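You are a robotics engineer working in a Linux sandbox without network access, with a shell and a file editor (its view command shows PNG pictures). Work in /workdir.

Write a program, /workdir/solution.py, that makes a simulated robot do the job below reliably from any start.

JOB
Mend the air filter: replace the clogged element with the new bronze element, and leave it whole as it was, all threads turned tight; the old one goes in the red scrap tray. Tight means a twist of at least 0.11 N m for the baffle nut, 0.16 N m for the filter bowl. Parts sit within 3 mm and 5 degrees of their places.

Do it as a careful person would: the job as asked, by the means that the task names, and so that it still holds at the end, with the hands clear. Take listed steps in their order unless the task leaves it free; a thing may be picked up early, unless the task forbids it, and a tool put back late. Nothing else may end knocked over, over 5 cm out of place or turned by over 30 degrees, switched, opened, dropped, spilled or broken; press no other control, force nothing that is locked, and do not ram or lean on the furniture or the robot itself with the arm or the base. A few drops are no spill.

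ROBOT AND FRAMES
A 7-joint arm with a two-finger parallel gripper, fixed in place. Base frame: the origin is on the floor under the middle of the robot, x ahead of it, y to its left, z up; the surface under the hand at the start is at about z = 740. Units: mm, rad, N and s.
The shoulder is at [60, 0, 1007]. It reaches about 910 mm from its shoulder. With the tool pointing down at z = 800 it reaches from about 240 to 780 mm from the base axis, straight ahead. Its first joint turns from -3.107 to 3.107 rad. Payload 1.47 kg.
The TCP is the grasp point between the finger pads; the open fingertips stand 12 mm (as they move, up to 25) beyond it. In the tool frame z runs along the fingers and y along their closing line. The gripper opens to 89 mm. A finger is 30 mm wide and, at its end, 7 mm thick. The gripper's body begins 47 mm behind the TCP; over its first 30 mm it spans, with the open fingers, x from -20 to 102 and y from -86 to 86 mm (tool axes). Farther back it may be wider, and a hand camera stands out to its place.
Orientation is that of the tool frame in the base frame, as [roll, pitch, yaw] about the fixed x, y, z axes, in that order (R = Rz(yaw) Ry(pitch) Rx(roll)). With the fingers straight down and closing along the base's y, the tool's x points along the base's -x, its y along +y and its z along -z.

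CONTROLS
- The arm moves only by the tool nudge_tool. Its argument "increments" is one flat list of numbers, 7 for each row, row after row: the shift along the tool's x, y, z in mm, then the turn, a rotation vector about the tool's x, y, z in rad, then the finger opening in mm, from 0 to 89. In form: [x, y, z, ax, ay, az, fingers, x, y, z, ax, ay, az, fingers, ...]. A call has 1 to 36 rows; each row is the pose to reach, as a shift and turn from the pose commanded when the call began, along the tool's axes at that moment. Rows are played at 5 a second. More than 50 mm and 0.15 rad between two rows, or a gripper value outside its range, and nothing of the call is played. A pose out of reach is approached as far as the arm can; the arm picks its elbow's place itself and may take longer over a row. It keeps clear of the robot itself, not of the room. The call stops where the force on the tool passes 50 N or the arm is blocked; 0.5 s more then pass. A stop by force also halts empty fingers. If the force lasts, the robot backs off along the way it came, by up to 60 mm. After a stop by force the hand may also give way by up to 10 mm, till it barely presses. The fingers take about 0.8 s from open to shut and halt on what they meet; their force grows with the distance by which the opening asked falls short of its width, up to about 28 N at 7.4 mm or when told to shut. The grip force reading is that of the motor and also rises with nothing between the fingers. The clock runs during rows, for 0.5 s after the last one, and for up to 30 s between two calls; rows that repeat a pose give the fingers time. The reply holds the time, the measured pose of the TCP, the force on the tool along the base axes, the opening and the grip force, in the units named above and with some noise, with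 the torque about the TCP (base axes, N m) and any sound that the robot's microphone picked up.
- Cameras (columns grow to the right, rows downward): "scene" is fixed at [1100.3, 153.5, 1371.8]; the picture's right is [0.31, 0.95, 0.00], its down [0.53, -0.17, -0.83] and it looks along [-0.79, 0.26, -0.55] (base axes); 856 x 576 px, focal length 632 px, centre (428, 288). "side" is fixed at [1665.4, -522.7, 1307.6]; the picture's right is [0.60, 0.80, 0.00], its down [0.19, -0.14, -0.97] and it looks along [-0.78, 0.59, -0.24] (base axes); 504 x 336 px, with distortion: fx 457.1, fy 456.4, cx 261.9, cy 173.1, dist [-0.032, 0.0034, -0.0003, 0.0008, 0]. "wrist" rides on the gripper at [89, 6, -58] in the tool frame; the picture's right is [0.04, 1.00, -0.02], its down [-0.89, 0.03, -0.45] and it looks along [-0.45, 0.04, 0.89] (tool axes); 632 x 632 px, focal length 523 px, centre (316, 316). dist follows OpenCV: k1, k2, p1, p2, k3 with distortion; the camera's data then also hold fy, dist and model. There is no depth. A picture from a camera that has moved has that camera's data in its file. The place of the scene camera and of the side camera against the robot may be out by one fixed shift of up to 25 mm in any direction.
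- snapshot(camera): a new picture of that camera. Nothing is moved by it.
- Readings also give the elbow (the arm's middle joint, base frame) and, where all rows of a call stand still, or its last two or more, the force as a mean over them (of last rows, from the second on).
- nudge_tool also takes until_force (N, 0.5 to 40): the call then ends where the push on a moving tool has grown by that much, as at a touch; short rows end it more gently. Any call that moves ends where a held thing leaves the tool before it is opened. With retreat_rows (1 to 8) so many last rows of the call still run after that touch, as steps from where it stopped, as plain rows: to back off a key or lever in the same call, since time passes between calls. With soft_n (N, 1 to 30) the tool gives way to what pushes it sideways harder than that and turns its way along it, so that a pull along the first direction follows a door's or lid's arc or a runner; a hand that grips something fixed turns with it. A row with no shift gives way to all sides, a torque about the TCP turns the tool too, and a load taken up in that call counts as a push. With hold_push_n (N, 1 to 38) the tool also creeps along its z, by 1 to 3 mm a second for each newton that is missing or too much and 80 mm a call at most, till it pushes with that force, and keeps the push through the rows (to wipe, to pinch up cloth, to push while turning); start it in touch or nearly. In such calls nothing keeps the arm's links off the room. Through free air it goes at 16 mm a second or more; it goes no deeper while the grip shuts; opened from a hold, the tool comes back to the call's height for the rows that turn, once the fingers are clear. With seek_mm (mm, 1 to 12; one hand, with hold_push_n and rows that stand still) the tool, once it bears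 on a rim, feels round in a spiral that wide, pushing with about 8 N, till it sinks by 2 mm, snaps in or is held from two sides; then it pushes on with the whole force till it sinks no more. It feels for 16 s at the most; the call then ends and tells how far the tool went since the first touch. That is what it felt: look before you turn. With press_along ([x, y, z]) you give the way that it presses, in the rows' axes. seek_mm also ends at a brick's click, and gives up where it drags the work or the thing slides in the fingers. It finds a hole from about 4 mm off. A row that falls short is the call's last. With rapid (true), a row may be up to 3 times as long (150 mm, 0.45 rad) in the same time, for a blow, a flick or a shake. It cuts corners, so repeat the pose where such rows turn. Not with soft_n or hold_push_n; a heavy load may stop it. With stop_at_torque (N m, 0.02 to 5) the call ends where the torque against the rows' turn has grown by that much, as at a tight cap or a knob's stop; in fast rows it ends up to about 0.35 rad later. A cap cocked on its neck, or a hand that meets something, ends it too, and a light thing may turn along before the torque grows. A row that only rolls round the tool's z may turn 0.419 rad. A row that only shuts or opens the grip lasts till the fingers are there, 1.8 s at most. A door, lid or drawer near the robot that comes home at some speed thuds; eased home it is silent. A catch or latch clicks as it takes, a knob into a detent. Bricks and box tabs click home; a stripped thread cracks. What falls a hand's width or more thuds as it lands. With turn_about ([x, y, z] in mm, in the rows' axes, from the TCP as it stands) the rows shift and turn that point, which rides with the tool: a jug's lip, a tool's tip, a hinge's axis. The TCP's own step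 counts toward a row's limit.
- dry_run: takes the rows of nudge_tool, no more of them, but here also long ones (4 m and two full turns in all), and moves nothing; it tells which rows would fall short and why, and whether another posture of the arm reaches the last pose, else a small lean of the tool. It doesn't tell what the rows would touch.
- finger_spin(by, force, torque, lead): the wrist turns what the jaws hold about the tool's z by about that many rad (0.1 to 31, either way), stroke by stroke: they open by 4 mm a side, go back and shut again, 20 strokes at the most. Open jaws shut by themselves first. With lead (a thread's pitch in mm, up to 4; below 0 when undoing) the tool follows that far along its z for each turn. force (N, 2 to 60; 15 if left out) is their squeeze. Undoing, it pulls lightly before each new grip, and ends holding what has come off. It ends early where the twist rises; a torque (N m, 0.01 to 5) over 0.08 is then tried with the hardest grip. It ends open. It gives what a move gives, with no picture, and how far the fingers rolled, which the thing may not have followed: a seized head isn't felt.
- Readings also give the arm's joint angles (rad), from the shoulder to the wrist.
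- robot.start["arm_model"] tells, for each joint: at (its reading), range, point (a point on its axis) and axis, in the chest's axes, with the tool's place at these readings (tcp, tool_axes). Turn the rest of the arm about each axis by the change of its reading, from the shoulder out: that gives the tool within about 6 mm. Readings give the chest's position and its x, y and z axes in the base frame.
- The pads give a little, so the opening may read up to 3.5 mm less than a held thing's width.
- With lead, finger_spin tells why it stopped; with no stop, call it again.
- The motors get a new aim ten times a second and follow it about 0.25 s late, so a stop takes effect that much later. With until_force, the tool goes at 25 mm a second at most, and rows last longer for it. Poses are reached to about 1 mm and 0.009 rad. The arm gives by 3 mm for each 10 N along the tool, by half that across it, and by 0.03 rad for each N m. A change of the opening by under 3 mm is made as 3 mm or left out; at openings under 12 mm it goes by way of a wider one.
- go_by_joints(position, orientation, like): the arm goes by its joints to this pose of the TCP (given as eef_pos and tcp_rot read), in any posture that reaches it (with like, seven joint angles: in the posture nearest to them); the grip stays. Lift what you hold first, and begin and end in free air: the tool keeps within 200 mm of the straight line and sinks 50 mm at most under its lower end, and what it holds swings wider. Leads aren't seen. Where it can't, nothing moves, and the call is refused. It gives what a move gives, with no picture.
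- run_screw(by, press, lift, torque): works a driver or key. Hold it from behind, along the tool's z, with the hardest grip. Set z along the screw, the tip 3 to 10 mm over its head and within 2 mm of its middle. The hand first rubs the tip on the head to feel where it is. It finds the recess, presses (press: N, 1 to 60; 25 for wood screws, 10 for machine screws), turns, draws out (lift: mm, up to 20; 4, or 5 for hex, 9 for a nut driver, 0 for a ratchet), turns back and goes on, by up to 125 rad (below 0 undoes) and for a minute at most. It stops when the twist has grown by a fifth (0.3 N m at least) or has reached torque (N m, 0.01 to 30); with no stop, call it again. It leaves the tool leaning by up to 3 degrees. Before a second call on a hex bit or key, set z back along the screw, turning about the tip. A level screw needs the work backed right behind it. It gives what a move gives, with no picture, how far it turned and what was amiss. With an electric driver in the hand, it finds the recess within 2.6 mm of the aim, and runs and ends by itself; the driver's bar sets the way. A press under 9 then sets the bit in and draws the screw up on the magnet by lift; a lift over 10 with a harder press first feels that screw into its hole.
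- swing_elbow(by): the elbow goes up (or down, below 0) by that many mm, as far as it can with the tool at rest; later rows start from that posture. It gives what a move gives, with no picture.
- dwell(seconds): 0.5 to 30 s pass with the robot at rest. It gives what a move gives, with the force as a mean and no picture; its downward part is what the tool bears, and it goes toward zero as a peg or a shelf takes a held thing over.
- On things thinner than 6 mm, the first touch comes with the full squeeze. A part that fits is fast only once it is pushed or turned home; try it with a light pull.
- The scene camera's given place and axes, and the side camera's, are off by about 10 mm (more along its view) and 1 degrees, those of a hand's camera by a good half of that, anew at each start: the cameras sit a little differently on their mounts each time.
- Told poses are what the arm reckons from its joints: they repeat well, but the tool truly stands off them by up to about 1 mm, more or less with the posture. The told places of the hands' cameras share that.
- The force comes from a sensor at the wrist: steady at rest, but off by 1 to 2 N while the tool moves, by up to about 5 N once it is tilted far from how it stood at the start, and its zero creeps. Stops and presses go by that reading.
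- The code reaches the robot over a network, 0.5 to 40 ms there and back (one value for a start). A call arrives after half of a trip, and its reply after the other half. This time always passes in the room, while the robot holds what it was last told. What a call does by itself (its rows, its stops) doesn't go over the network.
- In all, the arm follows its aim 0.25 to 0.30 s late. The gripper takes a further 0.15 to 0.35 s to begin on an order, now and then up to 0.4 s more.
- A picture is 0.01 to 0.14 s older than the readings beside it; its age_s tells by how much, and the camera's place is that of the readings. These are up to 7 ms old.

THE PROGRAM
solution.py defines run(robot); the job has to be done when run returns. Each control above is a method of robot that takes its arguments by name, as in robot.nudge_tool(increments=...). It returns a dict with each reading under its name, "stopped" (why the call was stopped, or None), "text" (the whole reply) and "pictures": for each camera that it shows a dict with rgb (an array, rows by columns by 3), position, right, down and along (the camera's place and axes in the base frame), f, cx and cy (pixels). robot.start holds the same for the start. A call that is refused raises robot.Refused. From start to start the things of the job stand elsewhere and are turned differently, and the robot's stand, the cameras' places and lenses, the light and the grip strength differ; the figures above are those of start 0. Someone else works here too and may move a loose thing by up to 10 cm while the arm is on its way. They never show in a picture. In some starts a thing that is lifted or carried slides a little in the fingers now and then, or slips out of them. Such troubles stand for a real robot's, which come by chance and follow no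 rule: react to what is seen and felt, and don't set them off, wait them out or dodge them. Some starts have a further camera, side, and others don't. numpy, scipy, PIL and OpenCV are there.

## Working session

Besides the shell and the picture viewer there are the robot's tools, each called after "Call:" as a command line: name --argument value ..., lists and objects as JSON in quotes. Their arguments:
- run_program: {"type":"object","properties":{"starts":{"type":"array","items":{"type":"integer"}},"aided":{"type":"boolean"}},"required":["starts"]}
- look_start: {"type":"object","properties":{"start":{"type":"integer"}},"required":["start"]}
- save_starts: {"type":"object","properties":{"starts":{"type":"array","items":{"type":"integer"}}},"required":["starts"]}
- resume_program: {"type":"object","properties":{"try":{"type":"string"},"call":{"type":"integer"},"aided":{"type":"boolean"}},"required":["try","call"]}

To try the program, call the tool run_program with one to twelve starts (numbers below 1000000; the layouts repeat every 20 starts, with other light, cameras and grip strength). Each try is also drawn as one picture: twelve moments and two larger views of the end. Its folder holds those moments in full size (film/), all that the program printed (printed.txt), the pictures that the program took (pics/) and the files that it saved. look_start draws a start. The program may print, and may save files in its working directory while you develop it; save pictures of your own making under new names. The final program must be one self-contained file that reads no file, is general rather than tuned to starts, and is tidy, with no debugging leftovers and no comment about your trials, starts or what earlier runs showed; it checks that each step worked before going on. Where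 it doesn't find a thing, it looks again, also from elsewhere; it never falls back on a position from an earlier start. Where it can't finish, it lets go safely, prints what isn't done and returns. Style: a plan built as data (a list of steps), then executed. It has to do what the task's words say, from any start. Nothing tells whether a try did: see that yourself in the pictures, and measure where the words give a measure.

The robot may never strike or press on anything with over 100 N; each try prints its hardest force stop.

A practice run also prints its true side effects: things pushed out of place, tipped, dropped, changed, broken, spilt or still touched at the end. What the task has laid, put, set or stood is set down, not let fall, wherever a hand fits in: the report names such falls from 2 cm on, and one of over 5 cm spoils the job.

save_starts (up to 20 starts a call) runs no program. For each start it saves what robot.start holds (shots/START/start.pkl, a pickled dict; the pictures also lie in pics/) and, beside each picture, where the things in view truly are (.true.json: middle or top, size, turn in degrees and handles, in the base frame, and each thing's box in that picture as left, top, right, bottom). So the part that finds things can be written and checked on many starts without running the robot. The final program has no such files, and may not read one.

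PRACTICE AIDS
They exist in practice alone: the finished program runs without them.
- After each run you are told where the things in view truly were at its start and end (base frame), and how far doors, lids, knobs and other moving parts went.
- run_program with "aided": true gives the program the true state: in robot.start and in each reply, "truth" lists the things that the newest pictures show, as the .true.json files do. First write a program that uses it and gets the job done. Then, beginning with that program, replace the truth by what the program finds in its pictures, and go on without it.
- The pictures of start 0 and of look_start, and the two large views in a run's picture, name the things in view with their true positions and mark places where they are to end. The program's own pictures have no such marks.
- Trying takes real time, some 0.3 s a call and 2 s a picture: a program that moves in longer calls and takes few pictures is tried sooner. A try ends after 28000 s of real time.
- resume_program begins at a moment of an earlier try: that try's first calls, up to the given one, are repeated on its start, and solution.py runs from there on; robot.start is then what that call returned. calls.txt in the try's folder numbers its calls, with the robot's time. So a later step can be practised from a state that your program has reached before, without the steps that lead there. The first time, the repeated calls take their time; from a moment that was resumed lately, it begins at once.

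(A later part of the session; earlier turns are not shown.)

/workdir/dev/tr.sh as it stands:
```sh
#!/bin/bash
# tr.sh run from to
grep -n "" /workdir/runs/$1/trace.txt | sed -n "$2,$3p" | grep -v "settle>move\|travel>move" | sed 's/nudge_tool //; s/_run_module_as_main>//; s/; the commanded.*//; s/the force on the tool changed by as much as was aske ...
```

```bash
cd /workdir; grep -h "in hand" runs/015_start*/trace.txt | awk '{print}' | cut -c11- | tr '\n' ';' | cut -c1-4000; echo; echo == 138; grep -n "" runs/015_start138/trace.txt | grep -A6 -B3 "come off" | sed -n 10,22p | cut -c1-200; echo == 131; n=$(grep -n "fit baffle nut.*False" runs/015_start131/trace.txt | head -1 | cut -d: -f1); dev/tr.sh 015_start131 $((n-8)) $((n+14)); echo == 135; grep finger_spin runs/015_start135/trace.txt | cut -c1-220
```

```text
 filter bowl [-0.8 -0.9  1.7] tilt 0 t 184.8; baffle nut [ 0.5 -0.4 -0.5] tilt 0 t 366.7; clogged element [-0.2 -0.2  0.4] tilt 0 t 408.3; bronze element [-0.1 -0.4  0.7] tilt 0 t 445.3; baffle nut [-0.1 -0.8  0.3] tilt 0 t 494.5; filter bowl [-0.4 -0.8  0.6] tilt 0 t 742.0; filter bowl [0.  0.4 0.1] tilt 0 t 133.5; baffle nut [-0.8  0.4  0.5] tilt 0 t 378.0; clogged element [-0.6 -0.4  0.4] tilt 1 t 422.3; bronze element [-0.  -0.1  0.2] tilt 0 t 459.6; baffle nut [-0.9  0.5  0.5] tilt 0 t 508.7; filter bowl [-13.3  -0.4  18.5] tilt 41 t 729.1; filter bowl [-14.6  -0.2  16.7] tilt 47 t 739.5; filter bowl [-14.5  -0.1  16.9] tilt 47 t 750.7; filter bowl [-14.3  -0.2  16.8] tilt 47 t 760.6; filter bowl [-14.2  -0.   16.6] tilt 47 t 769.0; filter bowl [-15.2   0.4  16.5] tilt 47 t 774.8; filter bowl [-15.2  -0.4  17.1] tilt 46 t 780.3; filter bowl [-14.7   0.3  16.6] tilt 47 t 784.9; filter bowl [-14.9  -0.1  16.9] tilt 47 t 792.6; filter bowl [-14.7  -0.4  16.5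] tilt 47 t 796.4; filter bowl [-14.7   0.   16.3] tilt 47 t 802.0; filter bowl [-14.7   0.1  16.7] tilt 47 t 809.8; filter bowl [-14.7   0.   17.2] tilt 48 t 813.2; filter bowl [-13.9   0.   18.1] tilt 45 t 818.9; filter bowl [-14.5  -0.5  17.7] tilt 45 t 826.7; filter bowl [0.  0.2 1.6] tilt 0 t 187.9; baffle nut [0.3 0.3 0.2] tilt 0 t 440.4; clogged element [-0.3 -0.1  0.4] tilt 0 t 479.3; bronze element [ 0.2  0.2 -0.3] tilt 0 t 551.8; baffle nut [-0.4  0.3  0.5] tilt 1 t 602.5; filter bowl [ 1.1  0.5 -0. ] tilt 0 t 822.6; filter bowl [0.1 0.4 2.2] tilt 1 t 343.2; baffle nut [-1.1 -0.4 -4.2] tilt 0 t 566.1; clogged element [-0.4 -0.6  0.9] tilt 0 t 606.2; filter bowl [0.6 0.7 2.9] tilt 0 t 241.3; baffle nut [ 0.5  1.  -0.4] tilt 1 t 465.7; clogged element [0.2 1.2 0.5] tilt 0 t 519.1; bronze element [-0.6  0.6  0.9] tilt 0 t 559.0; baffle nut [-0.7  1.1  0.8] tilt 0 t 606.8; filter bowl [0.2 0.8 0.5] tilt 0 t 888.9; filter bowl [1.3 1.9 2. ] tilt 0 t 487.5; baffle nut [0.8 1.8 2. ] tilt 0 t 729.0; clogged element [0.2 1.9 0.9] tilt 1 t 771.5; bronze element [1.3 1.7 0.1] tilt 1 t 809.2; baffle nut [1.4 1.1 0.4] tilt 0 t 859.6; filter bowl [ 0.3  1.7 -0.4] tilt 0 t 1079.9; filter bowl [ 1.5 -0.  -0.4] tilt 0 t 140.0; baffle nut [-0.  -0.  -0.6] tilt 0 t 358.7; clogged element [-0.6  0.2 -0. ] tilt 0 t 402.5; bronze element [-0.4 -0.2  1.4] tilt 0 t 454.8; baffle nut [ 0.3  0.4 -0.1] tilt 0 t 507.1; filter bowl [0.3 0.7 0.8] tilt 1 t 744.4; filter bowl [ 0.2 -0.6 -0.3] tilt 0 t 167.9; baffle nut [-0.6 -0.4 -0.4] tilt 1 t 387.9; clogged element [ 0.  -0.8  0.4] tilt 0 t 428.3; bronze element [-0.1 -0.9 -0.2] tilt 0 t 468.5; baffle nut [-0.2 -0.   0.3] tilt 0 t 517.6; filter bowl [ 0.8 -0.6 -1. ] tilt 0 t 741.1; filter bowl [ 0.6 -1.   0.8] tilt 0 t 165.7; baffle nut [ 0.6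 -1.1 -0.9] tilt 0 t 436.6; baffle nut [ 0.8 -1.3 -0.2] tilt 0 t 444.4; baffle nut [ 0.7 -0.8 -0.8] tilt 0 t 450.5; baffle nut [ 0.7 -0.8 -0.8] tilt 0 t 456.5; baffle nut [ 0.7 -0.8 -0.8] tilt 0 t 459.5; baffle nut [ 1.1 -1.2 -0.9] tilt 0 t 465.8; baffle nut [ 1.1 -1.2 -0.9] tilt 0 t 470.3; baffle nut [ 0.3 -1.5 -0.5] tilt 0 t 475.9; baffle nut [-0.5 -0.2  0.1] tilt 0 t 480.6; baffle nut [ 0.6 -0.7 -0.4] tilt 1 t 487.1; baffle nut [-1.1 -0.8 -0.4] tilt 0 t 492.6; baffle nut [ 1.2 -0.9 -0.3] tilt 1 t 499.1; baffle nut [-0.4 -0.4 -0.6] tilt 0 t 504.6; baffle nut [ 1.2 -1.  -0.5] tilt 0 t 511.1; baffle nut [-0.5 -0.4 -0.3] tilt 0 t 516.2; baffle nut [ 1.4 -0.7  0.1] tilt 0 t 520.8; baffle nut [ 1.1  0.4 -0.7] tilt 0 t 525.6; baffle nut [ 0.2 -0.8 -0.4] tilt 0 t 532.8; baffle nut [ 1.3 -0.2 -0.6] tilt 0 t 537.4; baffle nut [-0.6  0.3  0.2] tilt 0 t 547.6; baffle nut [-0.7 -0.8 -0.7] tilt 0 t 554.6; baffle nut [-1.  -1.4 -0.3] tilt 0 t 558.1; baffle nut [ 0.3 -1.4 -0.4] tilt 0 t 564.6; baffle nut [-0.9 -0.8 -0.4] tilt 0 t 571.7; baffle nut [ 0.9 -0.3 -0.4] tilt 0 t 576.4; baffle nut [ 1.   0.  -0.2] tilt 0 t 582.0; baffle nut [-0.  -0.1 -0.3] tilt 0 t 590.0; baffle nut [0.  0.6 0.2] tilt 0 t 594.8; baffle nut

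== 138
77:165.7 nudge_tool travel>settle>move  [-70.9 374.6 198.3] w 51.6 27.2 F [0.1, -0.3, -0.9] Tz 0.0 j7 0.3  
--
109:408.5 finger_spin set_aside>take>unscrew {'by': -12.5, 'force': 28, 'lead': -1.25} [ 68.2 458.3 132.6] w 51.6 0.1 F [0.1, 0.1, -0.2] Tz -0.0 j7 -2.7 -12.5 
110:409.7 nudge_tool take>unscrew>set_fingers  [ 68.2 458.3 132.6] w 43.6 0.0 F [0.1, 0.0, -0.1] Tz -0.0 j7 -2.7  
111:410.6 nudge_tool unscrew>settle>move  [ 68.  458.1 132.6] w 43.6 0.1 F [0.0, 0.2, 0.0] Tz 0.0 j7 -2.6  
112:428.4 finger_spin set_aside>take>unscrew {'by': -12.5, 'force': 28, 'lead': -1.25} [ 67.8 458.5 138. ] w 34.0 27.3 F [0.0, -0.2, -0.3] Tz 0.0 j7 -2.7 -3.1 it has come off its thread and is still h
113:430.2 nudge_tool set_aside>take>move {'until_force': 25} [ 68.  458.3 157.7] w 34.0 27.4 F [0.4, -0.2, -0.5] Tz 0.0 j7 -2.6  
114:434.4 nudge_tool carry_to>travel>move  [-123.   468.6  157.7] w 34.0 27.2 F [0.0, 0.0, 0.0] Tz 0.0 j7 -0.6  
115:435.1 nudge_tool travel>settle>move  [-122.9  468.5  157.7] w 34.0 27.7 F [0.0, 0.0, -0.4] Tz 0.0 j7 -0.6  
116:435.9 nudge_tool travel>settle>move  [-122.9  468.5  157.6] w 34.0 26.8 F [0.0, -0.1, -0.4] Tz 0.0 j7 -0.6  
117:436.6 nudge_tool travel>settle>move  [-122.9  468.5  157.6] w 34.0 27.8 F [0.1, 0.0, -0.3] Tz -0.0 j7 -0.6  
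118:   picture 15 wrist set_aside>park>set_down
== 131
135:   fit filter bowl 1 [133.2 423.3 741.5] tilt 0 score 0.92 True [-0.8 -0.7  0.5]
136:   fit bronze element 1 [653.  230.9 741.5] tilt 0 score 0.00 False [-1.  -2.1  0.5]
137:   fit bronze element 1 [170.  485.3 741.5] tilt 0 score 0.56 False [-484.   252.3    0.5]
138:471.4 park>set_down>move {'uf': 5} [421.4 304.9  46.1] w 34.0 29.0 F [-0.1, -1.8, 0.6] Tz -0.0 j7 0.1  
139:475.2 park>set_down>move {'uf': 3} [421.4 305.   25. ] w 34.0 27.3 F [-0.5, -1.4, 0.5] Tz -0.0 j7 0.0  stopped in row 17: TOUCH
140:476.4 set_down>let_go>set_fingers  [421.4 305.   25. ] w 54.4 0.0 F [-0.3, -1.3, 0.3] Tz -0.0 j7 0.0  
141:478.1 set_down>let_go>move  [421.3 304.4  94.9] w 54.4 0.0 F [-0.3, -1.4, 0.3] Tz -0.0 j7 0.1  
142:   picture 16 wrist set_aside>park>set_down
143:   fit baffle nut 1 [422.6 304.9 741.5] tilt 0 score 0.77 False [0.6 0.9 0.5]
144:479.6 withdraw>let_go>set_fingers  [421.3 304.4  94.8] w 88.4 0.0 F [-0.3, -1.5, 0.2] Tz -0.0 j7 0.1  
145:481.4 withdraw>let_go>move  [421.1 304.2 164.5] w 88.4 0.1 F [0.0, -1.3, 0.5] Tz -0.0 j7 0.3  
146:482.9 withdraw>move  [422.  303.8 260.9] w 88.4 0.0 F [-0.1, -1.6, 0.4] Tz -0.0 j7 0.5  
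150:   picture 17 wrist set_aside>locate
151:   fit filter bowl 1 [132.1 422.9 741.5] tilt 0 score 0.55 False [-1.9 -1.1  0.5]
152:   fit bronze element 1 [653.  230.9 741.5] tilt 0 score 0.00 False [-1.  -2.1  0.5]
153:   fit baffle nut 1 [421.7 305.  741.5] tilt 0 score 0.97 True [-0.3  1.   0.5]
154:   fit baffle nut 1 [283.6 408.6 851. ] tilt 0 score 0.36 False [-138.4  104.6  110. ]
== 135
132.4 finger_spin set_aside>take>unscrew {'by': -12.5, 'force': 28, 'lead': -2.0} [144. 520. 123.] w 65.1 0.1 F [0.1, -0.2, 0.2] Tz 0.0 j7 -2.6 -12.5 
205.7 finger_spin set_aside>take>unscrew {'by': -12.5, 'force': 28, 'lead': -2.0} [143.9 519.3 126.9] w 65.1 0.0 F [-0.1, 0.0, 0.4] Tz 0.0 j7 -2.9 -9.8 
280.6 finger_spin set_aside>take>unscrew {'by': -12.5, 'force': 28, 'lead': -2.0} [143.7 518.8 130.6] w 64.0 0.0 F [0.1, 0.0, 0.4] Tz 0.0 j7 -2.8 -12.5 
355.5 finger_spin set_aside>take>unscrew {'by': -12.5, 'force': 28, 'lead': -2.0} [143.9 518.1 134.5] w 64.7 0.1 F [0.0, 0.2, 0.3] Tz 0.0 j7 -2.8 -12.5 
431.1 finger_spin set_aside>take>unscrew {'by': -12.5, 'force': 28, 'lead': -2.0} [143.9 519.4 130.9] w 64.4 0.1 F [0.0, 0.1, 0.3] Tz 0.0 j7 -2.7 -12.5 
481.2 finger_spin set_aside>take>unscrew {'by': -12.5, 'force': 28, 'lead': -2.0} [144.2 518.6 128.5] w 52.3 27.5 F [-0.2, -0.1, -0.6] Tz -0.0 j7 -0.9 -4.3 it has come off its thread and is still held
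568.8 finger_spin set_aside>take>unscrew {'by': -12.5, 'force': 28, 'lead': -1.25} [144.  520.1 131.3] w 51.5 0.1 F [-0.3, 0.1, 0.0] Tz -0.0 j7 -2.5 -12.5 
635.1 finger_spin set_aside>take>unscrew {'by': -12.5, 'force': 28, 'lead': -1.25} [143.9 519.7 134.7] w 51.5 0.0 F [-0.4, -0.2, 0.4] Tz -0.0 j7 -2.5 -12.5 
700.9 finger_spin set_aside>take>unscrew {'by': -12.5, 'force': 28, 'lead': -1.25} [143.8 520.  136.7] w 51.5 0.1 F [-0.2, -0.2, 0.2] Tz -0.0 j7 -2.4 -12.5 
721.0 finger_spin set_aside>take>unscrew {'by': -12.5, 'force': 28, 'lead': -1.25} [143.2 519.8 140.7] w 33.9 27.4 F [-0.1, -0.2, 0.0] Tz -0.0 j7 -2.9 -3.7 it has come off its thread and is still held
936.3 finger_spin mount>tighten {'by': 31, 'force': 28, 'lead': 1.25, 'torque': 0.2} [143.3 519.5 129. ] w 51.5 0.1 F [-0.4, -0.2, -0.1] Tz -0.0 j7 2.8 18.3 
1002.7 finger_spin mount>tighten {'by': 31, 'force': 28, 'lead': 1.25, 'torque': 0.2} [144.2 519.7 125.8] w 51.5 0.1 F [-0.4, 0.0, 0.0] Tz -0.0 j7 2.8 15.7 
1039.5 finger_spin mount>tighten {'by': 31, 'force': 28, 'lead': 1.25, 'torque': 0.2} [143.7 520.6 125.2] w 51.5 0.1 F [-0.6, -0.3, -0.1] Tz -0.0 j7 -0.5 3.7 the twist at the wrist rose to the torque asked for
1162.4 finger_spin mount>tighten {'by': 31, 'force': 28, 'lead': 2.0, 'torque': 0.28} [143.7 519.6 116.9] w 65.1 0.0 F [-0.6, -0.2, -0.2] Tz -0.0 j7 -0.6 15.6 the twist at the wrist rose to the torque asked for
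```

```bash
cd /workdir && ls dev runs && wc -l dev/*.py && cat dev/build.sh
```

```text
dev:
build.sh
data.py
debug.py
e1.py
e2.py
e3.py
e4.py
e5.py
e6.py
e7.py
e8.py
lib0.py
mont.py
mounts.pkl
p0_head.py
p1_parts.py
p2_view.py
p3_vision.py
p4_arm.py
p5_bench.py
p6_job.py
t_bowl.py
t_cal.py
t_col.py
t_fit.py
t_geo.py
t_geom.py
t_held.py
t_leaf.py
t_leaf2.py
t_scene.py
t_spot.py
t_spot2.py
t_spot3.py
tr.sh
view.py

runs:
002_start0
003_start0
004_start0
005_start0
006_start0
007_start0
008_start0
009_start1
009_start2
009_start3
009_start4
009_start5
009_start6
010_start3
011_start3
012_start10
012_start11
012_start12
012_start13
012_start14
012_start7
012_start8
012_start9
013_start100
013_start112
014_start100
014_start112
015_start121
015_start123
015_start125
015_start128
015_start131
015_start135
015_start136
015_start137
015_start138
015_start139
   11 dev/data.py
   68 dev/debug.py
   17 dev/e1.py
   20 dev/e2.py
   27 dev/e3.py
   42 dev/e4.py
   13 dev/e5.py
   12 dev/e6.py
  108 dev/e7.py
   10 dev/e8.py
   66 dev/lib0.py
   13 dev/mont.py
   51 dev/p0_head.py
   36 dev/p1_parts.py
  105 dev/p2_view.py
  191 dev/p3_vision.py
  110 dev/p4_arm.py
  298 dev/p5_bench.py
  237 dev/p6_job.py
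   14 dev/t_bowl.py
    8 dev/t_cal.py
   24 dev/t_col.py
   35 dev/t_fit.py
   21 dev/t_geo.py
   30 dev/t_geom.py
   37 dev/t_held.py
   26 dev/t_leaf.py
   18 dev/t_leaf2.py
   23 dev/t_scene.py
   29 dev/t_spot.py
    7 dev/t_spot2.py
   26 dev/t_spot3.py
   15 dev/view.py
 1748 total
#!/bin/bash
# build.sh [extra files]: assemble solution.py
cd /workdir/dev; cat p0_head.py p1_parts.py p2_view.py p3_vision.py p4_arm.py p5_bench.py p6_job.py "$@" > ../solution.py; python3 -m py_compile ../solution.py && wc -l ../solution.py
```

```bash
cd /workdir && cat dev/p0_head.py dev/p1_parts.py dev/p2_view.py dev/p3_vision.py
```

```text
"""Mend the air filter: take it apart, scrap the clogged element, rebuild it round the bronze one.

The hand camera is calibrated on the bench itself, parts are found by fitting their shapes to
its pictures, and whatever is set down or fitted is finished by touch. Units: mm, rad, N, N m.
"""
import itertools
import math
from dataclasses import dataclass
from typing import Callable

import cv2
import numpy as np
from scipy.optimize import least_squares
from scipy.spatial.transform import Rotation

UP = np.array([0.0, 0.0, 1.0])
SHOULDER = np.array([60.0, 0.0, 1007.0])
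NOMINAL_BENCH = 740.0
OPEN = 89.0
FINGERTIP = 24.2  # how far the shut fingers reach beyond the TCP


class Mishap(Exception):
    """Something went wrong that another attempt may put right."""


def require(condition, complaint):
    if not condition:
        raise Mishap(complaint)


def unit(v):
    return v / np.maximum(np.linalg.norm(v, axis=-1, keepdims=True), 1e-9)


def heading(angle):
    """The level direction at this angle, or one for each of many."""
    return np.stack([np.cos(angle), np.sin(angle), np.zeros_like(angle)], -1)


def azimuth(point):
    return math.atan2(point[1] - SHOULDER[1], point[0] - SHOULDER[0])


def apart(a, b):
    """The distance as seen from above."""
    return np.linalg.norm((np.asarray(a) - b)[..., :2], axis=-1)


def at_height(point, z):
    return np.array([point[0], point[1], z], float)


@dataclass(frozen=True)
class Part:
    """A round part. Heights run from its foot, but for seat: its foot over the bench when fitted."""
    name: str
    pieces: tuple        # cylinders: (colour, radius, from, to, bore radius)
    seat: float
    grip: float          # where the TCP goes to hold it from above
    width: float         # between the pads
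    crisp: float         # how clearly its edges must show for a match to count
    lead: float = 0.0    # pitch of its thread
    travel: float = 0.0  # from the start of the thread to its seat
    tight: float = 0.0   # the twist that the job asks for, N m
    twist: float = 0.0   # the twist that is applied, N m

    @property
    def radius(self):
        return self.pieces[0][1]

    @property
    def height(self):
        return self.pieces[-1][3]

    def middle(self, pose):
        """The middle of its first piece, which is the one that its colour gives away."""
        return pose.foot + pose.axis * self.pieces[0][3] / 2


BOWL = Part("filter bowl", (("blue", 28.6, 0, 18, 0), (None, 25.7, 18, 72, 0),
                            ("brass", 5.9, 92, 98, 0), ("brass", 3.4, 98, 106, 0)),
            seat=48.5, grip=68, width=51.5, crisp=0.42, lead=2.0, travel=4.7, tight=0.16, twist=0.28)
NUT = Part("baffle nut", (("white", 17, 0, 14, 4.3),),
           seat=100, grip=26, width=34, crisp=0.5, lead=1.25, travel=7.5, tight=0.11, twist=0.2)
OLD = Part("clogged element", (("dark", 14.7, 0, 42, 9.5),), seat=58, grip=44, width=29, crisp=0.6)
NEW = Part("bronze element", (("bronze", 14.7, 0, 42, 9.5),), seat=58, grip=44, width=29, crisp=0.6)


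class View:
    """A picture and its camera, corrected by the mount's error (shift, turn)."""

    def __init__(self, picture, mount=np.zeros(6)):
        self.picture = picture
        self.rgb = np.asarray(picture["rgb"])
        self.f = picture["f"]
        self.centre = np.array([picture["cx"], picture["cy"]]) - 0.5
        axes = np.column_stack([picture[k] for k in ("right", "down", "along")])
        self.eye = np.asarray(picture["position"]) + axes @ mount[:3]
        self.axes = axes @ Rotation.from_rotvec(mount[3:]).as_matrix()

    def project(self, points):
        seen = (np.asarray(points) - self.eye) @ self.axes
        return self.centre + self.f * seen[..., :2] / np.maximum(seen[..., 2:], 1.0)

    def on_plane(self, pixels, z):
        flat = (np.asarray(pixels, float) - self.centre) / self.f
        rays = np.concatenate([flat, np.ones_like(flat[..., :1])], -1) @ self.axes.T
        return self.eye + rays * (z - self.eye[2]) / np.minimum(rays[..., 2:], -0.05)

    def shows(self, pixels, margin=0):
        size = np.array(self.rgb.shape[1::-1])
        return ((pixels >= margin) & (pixels <= size - 1 - margin)).all(-1)

    def rectify(self, image, grid):
        """The image's values at the points of a grid, and where there are any."""
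        pixels = self.project(grid).astype(np.float32)
        values = cv2.remap(image, pixels[..., 0], pixels[..., 1], cv2.INTER_LINEAR)
        return values, self.shows(pixels, 2)


def level_grid(middle, z, reach, cell):
    steps = np.arange(-reach, reach + cell / 2, cell)
    x, y = np.meshgrid(middle[0] + steps, middle[1] + steps)
    return np.dstack([x, y, np.full_like(x, z)])


def texture_matches(views, middle, z, search):
    """Spots of the bench's wear that two views share: (view, view, pixels, pixels)."""
    grid, half = level_grid(middle, z, 280, 0.8), 24
    maps = []
    for view in views:
        red = np.log(view.rgb[..., 0].astype(np.float32) + 10)
        flat, valid = view.rectify(red, grid)
        smooth = cv2.GaussianBlur(flat, (0, 0), 7)
        detail = np.clip(cv2.GaussianBlur(flat, (0, 0), 1) - smooth, -0.15, 0.15)
        valid = cv2.erode(valid.astype(np.uint8), np.ones((2 * half + 9,) * 2, np.uint8))
        maps.append((detail, valid))
    matches, edge = [], half + search
    spots = range(edge, len(grid) - edge, 30)
    for i, j in itertools.combinations(range(len(views)), 2):
        (one, valid_one), (two, valid_two) = maps[i], maps[j]
        pairs = []
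        for r, c in itertools.product(spots, spots):
            if not (valid_one[r, c] and valid_two[r, c]):
                continue
            score = cv2.matchTemplate(two[r - edge:r + edge + 1, c - edge:c + edge + 1],
                                      one[r - half:r + half + 1, c - half:c + half + 1],
                                      cv2.TM_CCOEFF_NORMED)
            _, best, _, (u, v) = cv2.minMaxLoc(score)
            if best < 0.6 or not (0 < u < 2 * search and 0 < v < 2 * search):
                continue
            around = np.array([score[v, u - 1:u + 2], score[v - 1:v + 2, u]])
            bend = 2 * best - around[:, 0] - around[:, 2]
            if bend.min() > 0.02:
                shift = np.array([u, v]) - search + (around[:, 2] - around[:, 0]) / (2 * bend)
                pairs.append([grid[r, c], grid[r, c] + [*(0.8 * shift), 0]])
        if pairs:
            pairs = np.array(pairs)
            matches.append((i, j, views[i].project(pairs[:, 0]), views[j].project(pairs[:, 1])))
    return matches


def calibrate(pictures, middle):
    """The hand camera's mount error, the bench's height, and spots that surely lie on the bench.

    Upright views cannot tell a higher camera from a lower bench; a touch settles that later.
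    """
    spread = np.array([5, 5, 0.01, 0.01, 0.01, 15])
    level = View(pictures[0]).axes.T[:, :2]

    def unpack(x):
        x = x * spread
        return np.r_[level @ x[:2], x[2:5]], NOMINAL_BENCH + x[5]

    def gaps(x):
        mount, z = unpack(x)
        views = [View(p, mount) for p in pictures]
        return np.concatenate([views[j].project(views[i].on_plane(a, z)) - b
                               for i, j, a, b in matches])

    best = np.zeros(6)
    for search, scales in ((36, (20, 6, 2)), (6, (1, 0.6))):
        mount, z = unpack(best)
        matches = texture_matches([View(p, mount) for p in pictures], middle, z, search)
        require(matches, "the views of the bench have nothing in common")
        for scale in scales:
            best = least_squares(lambda x: np.r_[gaps(x).ravel(), 0.5 * x], best,
                                 loss="cauchy", f_scale=scale).x
    mount, z = unpack(best)
    spots = np.concatenate([View(pictures[i], mount).on_plane(a, z) for i, _, a, _ in matches])
    return mount, z, spots[np.linalg.norm(gaps(best), axis=1) < 1.5]


def ramp(values, none, full):
    return np.clip((values - none) / (full - none), 0, 1)


class Sight(View):
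    """A view with its edges, and with its colours judged against the bench's."""

    def __init__(self, picture, mount, bench_colour):
        super().__init__(picture, mount)
        rgb = cv2.GaussianBlur(self.rgb.astype(np.float32), (0, 0), 1.0)
        tone = np.log((rgb + 4) / (np.float32(bench_colour) + 4))
        light, red, blue = tone[..., 1], tone[..., 0] - tone[..., 1], tone[..., 2] - tone[..., 1]
        yellow = ramp(-blue - 0.6 * red, -0.05, 0.1)
        brass = yellow * ramp(blue, -0.28, -0.45)
        self.colours = {
            "blue": ramp(blue - red, 0.22, 0.4) * ramp(blue, 0.06, 0.16),
            "brass": brass,
            "bronze": brass * ramp(red, 0.3, 0.42),
            "red": ramp(red, 0.45, 0.6) * (1 - yellow),
            "white": ramp(light, 0.25, 0.5) * ramp(blue, -0.42, -0.3)
            * ramp(red, 0.52, 0.42) * ramp(red, 0.04, 0.12),
            "dark": ramp(light, -0.3, -0.5) * ramp(red, 0.1, 0.2) * ramp(red, 0.75, 0.55) * (1 - brass),
            "paper": ramp(light, 0.3, 0.6),
            "bench": ramp(abs(red), 0.2, 0.12) * ramp(abs(blue), 0.22, 0.14) * ramp(abs(light), 0.55, 0.4),
        }
        dx, dy = (cv2.Sobel(tone, cv2.CV_32F, *d, scale=1 / 8) for d in ((1, 0), (0, 1)))
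        self.slopes = np.dstack([(dx * dx).sum(2), (dx * dy).sum(2), (dy * dy).sum(2)])

    def colour_at(self, colour, points):
        return self.rectify(self.colours[colour], points)

    def edge_at(self, points, tangents):
        """How clearly an edge runs through each point along its tangent, from 0 to 1."""
        slopes, shown = self.rectify(self.slopes, points)
        xx, xy, yy = np.moveaxis(slopes, -1, 0)
        u, v = np.moveaxis(unit(self.project(points + tangents) - self.project(points)), -1, 0)
        lengthwise = np.maximum(xx * u * u + 2 * xy * u * v + yy * v * v, 0)
        step = np.maximum(np.sqrt(np.maximum(xx + yy - lengthwise, 0)) - np.sqrt(lengthwise), 0)
        return step / (step + 0.06), shown

    def blobs(self, colour, z, least, most):
        """Outlines of one colour, largest first, that cover least to most mm² at height z."""
        mask = cv2.morphologyEx((self.colours[colour] > 0.5).astype(np.uint8),
                                cv2.MORPH_OPEN, np.ones((2, 2), np.uint8))
        found = []
        for contour in cv2.findContours(mask, cv2.RETR_EXTERNAL, cv2.CHAIN_APPROX_SIMPLE)[0]:
            pixels = cv2.convexHull(contour)[:, 0]
            area = cv2.contourArea(self.on_plane(pixels, z)[:, :2].astype(np.float32))
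            if least < area < most:
                found.append((area, pixels))
        return [pixels for _, pixels in sorted(found, key=lambda b: -b[0])]


def mean_shown(values, shown, least=0.6):
    """The mean over each row's visible points; a row that is mostly hidden counts for less."""
    return (values * shown).sum(1) / np.maximum(shown.sum(1), least * shown.shape[1])


def likeness(part, sight, foot, axis):
    """How well the part's edges and colours match the sight, for each of many poses."""
    foot, axis = foot[:, None], axis[:, None]
    height = ((sight.eye - foot) * axis).sum(-1, keepdims=True)
    aside = sight.eye - foot - height * axis
    near = unit(aside)
    across = np.cross(axis, near)
    distance = np.linalg.norm(aside, axis=-1, keepdims=True)

    def spread(count, start=-1.0, stop=1.0):
        return np.linspace(start, stop, count)[None, :, None]

    def ring(radius, z, angles):
        cos, sin = np.cos(angles), np.sin(angles)
        return foot + axis * z + radius * (cos * near + sin * across), cos * across - sin * near

    lines, tints = [], []
    for colour, radius, low, high, bore in part.pieces:
        flank = np.arccos(np.minimum(radius / distance, 0.95))
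        along = spread(int((high - low) / (3 if colour else 5)) + 1, low + 1.5, high - 1.5)
        for side in (-flank, flank):
            points = ring(radius, along, side)[0]
            lines.append((points, np.broadcast_to(axis, points.shape)))
        if colour is None:
            continue
        facing = np.where(height > (low + high) / 2, high, low)
        end_on = abs(height - facing) > 0.35 * distance
        arc = spread(int(np.clip(1.5 * radius, 10, 24)))
        whole = np.where(end_on, 3 * arc, flank * arc)
        lines.append(ring(radius, low + high - facing, flank * arc))
        lines.append(ring(radius, facing, flank * arc if colour == "blue" else whole))
        skin = [ring(radius, low + (high - low) * k, 0.85 * flank * spread(7))[0] for k in (0.25, 0.75)]
        if bore:
            lines.append(ring(np.where(end_on, bore, radius), np.where(end_on, facing, low + high - facing), whole))
            skin.append(ring(np.where(end_on, (radius + bore) / 2, radius), facing + (low + high - 2 * facing) * 0.1 * ~end_on, whole)[0])
        halo = [ring(radius + 4, spread(4, low, high), side)[0] for side in (-flank, flank)]
        halo.append(ring(radius + 2, low + high - facing + np.sign(low + high - 2 * facing) * 4, flank * spread(5))[0])
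        inside, outside = (mean_shown(*sight.colour_at(colour, np.concatenate(p, 1))) for p in (skin, halo))
        tints.append(inside * (1 - outside))
    edges = mean_shown(*sight.edge_at(*(np.concatenate(c, 1) for c in zip(*lines))))
    return edges, np.average(tints, axis=0, weights=[2, 0.5, 0.5][:len(tints)])


def optimise(score, start, spread, count=700):
    """The best parameters within about the spread of the start, by a narrowing random search."""
    random = np.random.default_rng(0)
    spread = np.array(spread, float)
    tries = start + spread * random.uniform(-1, 1, (3 * count, len(spread)))
    for _ in range(9):
        best = tries[np.argsort(-score(tries))[:count // 25]]
        spread = spread * 0.55
        steps = 0.25 * spread * random.normal(size=(count // 2, len(spread)))
        mixes = best[random.integers(len(best), size=(3, count // 2))]
        tries = np.r_[best, mixes[0] + 0.4 * (mixes[1] - mixes[2]) + steps]
    return tries[np.argmax(score(tries))]


@dataclass
class Pose:
    foot: np.ndarray
    axis: np.ndarray
    score: float = 0.0
    outlined: bool = False    # its edges show
    convincing: bool = False  # and so does its colour

    @property
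    def tilt(self):
        return math.acos(np.clip(self.axis[2], -1, 1))


def best_of(poses):
    """The convincing poses, best first."""
    return sorted((pose for pose in poses if pose and pose.convincing), key=lambda pose: -pose.score)


def fit(part, sights, family, spread):
    """The pose that matches the sights best; family turns rows of parameters into poses."""
    def match(rows):
        return np.mean([likeness(part, s, *family(rows)) for s in sights], axis=0)

    best = optimise(lambda rows: [1, 0.4] @ match(rows), 0, spread)[None]
    (foot,), (axis,) = family(best)
    edges, tint = match(best)[:, 0]
    return Pose(foot, axis, edges + 0.4 * tint, edges > part.crisp, edges > part.crisp and tint > 0.2)


def fit_standing(part, sights, foot, spread, rise=0):
    return fit(part, sights, lambda x: (foot + x, np.tile(UP, (len(x), 1))), [spread, spread, rise])


def fit_lying(part, sights, point, spread):
    """The pose of a part on its side, with the middle of its first piece about over the point."""
    def family(x):
        axis = heading(x[:, 2])
        return point + UP * part.radius + x * [1, 1, 0] - axis * part.pieces[0][3] / 2, axis

    return fit(part, sights, family, [spread, spread, math.pi])


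def leaflet_face(origin, x, width, slope):
    """Points on the leaning leaflet, for each row x of: its facing, distance and side shift."""
    width, slope = (g.reshape(1, -1, 1) for g in np.meshgrid(width, slope))
    back = heading(x[:, :1])
    return (origin + back * (x[:, 1:2, None] + 0.45 * slope) + UP * 0.89 * np.maximum(slope, 0)
            + np.cross(back, UP) * (x[:, 2:, None] + width))


def fit_leaflet(sights, origin):
    """Points all over the leaflet that stands behind the origin; none if it isn't there."""
    def share(colour, x, width, slope):
        points = leaflet_face(origin, x, width, slope)
        values, shown = zip(*(sight.colour_at(colour, points) for sight in sights))
        return mean_shown(np.hstack(values), np.hstack(shown), least=0.25)

    def score(x):
        width, slope = np.linspace(-200, 200, 9), [8, 40, 90]
        sides = share("paper", x, [-200, 200], slope) - share("paper", x, [-225, 225], slope)
        return share("paper", x, width, slope) * share("bench", x, width, [-12, -50]) + 0.3 * sides

    best = optimise(score, np.array([azimuth(origin), 200, 0]), [1.3, 160, 320], count=2000)[None]
    points = leaflet_face(origin, best, np.linspace(-215, 215, 30), np.linspace(0, 300, 21))[0]
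    return points if score(best)[0] > 0.4 else points[:0]


def fit_held(part, sight, tcp, tool):
    """The pose of a part in the jaws, where it can slide along the pads and pivot between them."""
    def family(x):
        axis = np.c_[np.sin(x[:, 2]), 0 * x[:, 2], -np.cos(x[:, 2])]
        return tcp + (np.c_[x[:, 0], 0 * x[:, 0], 15 + x[:, 1]] - axis * (part.grip - 15)) @ tool.T, axis @ tool.T

    return fit(part, [sight], family, [8, 10, 0.3])
```

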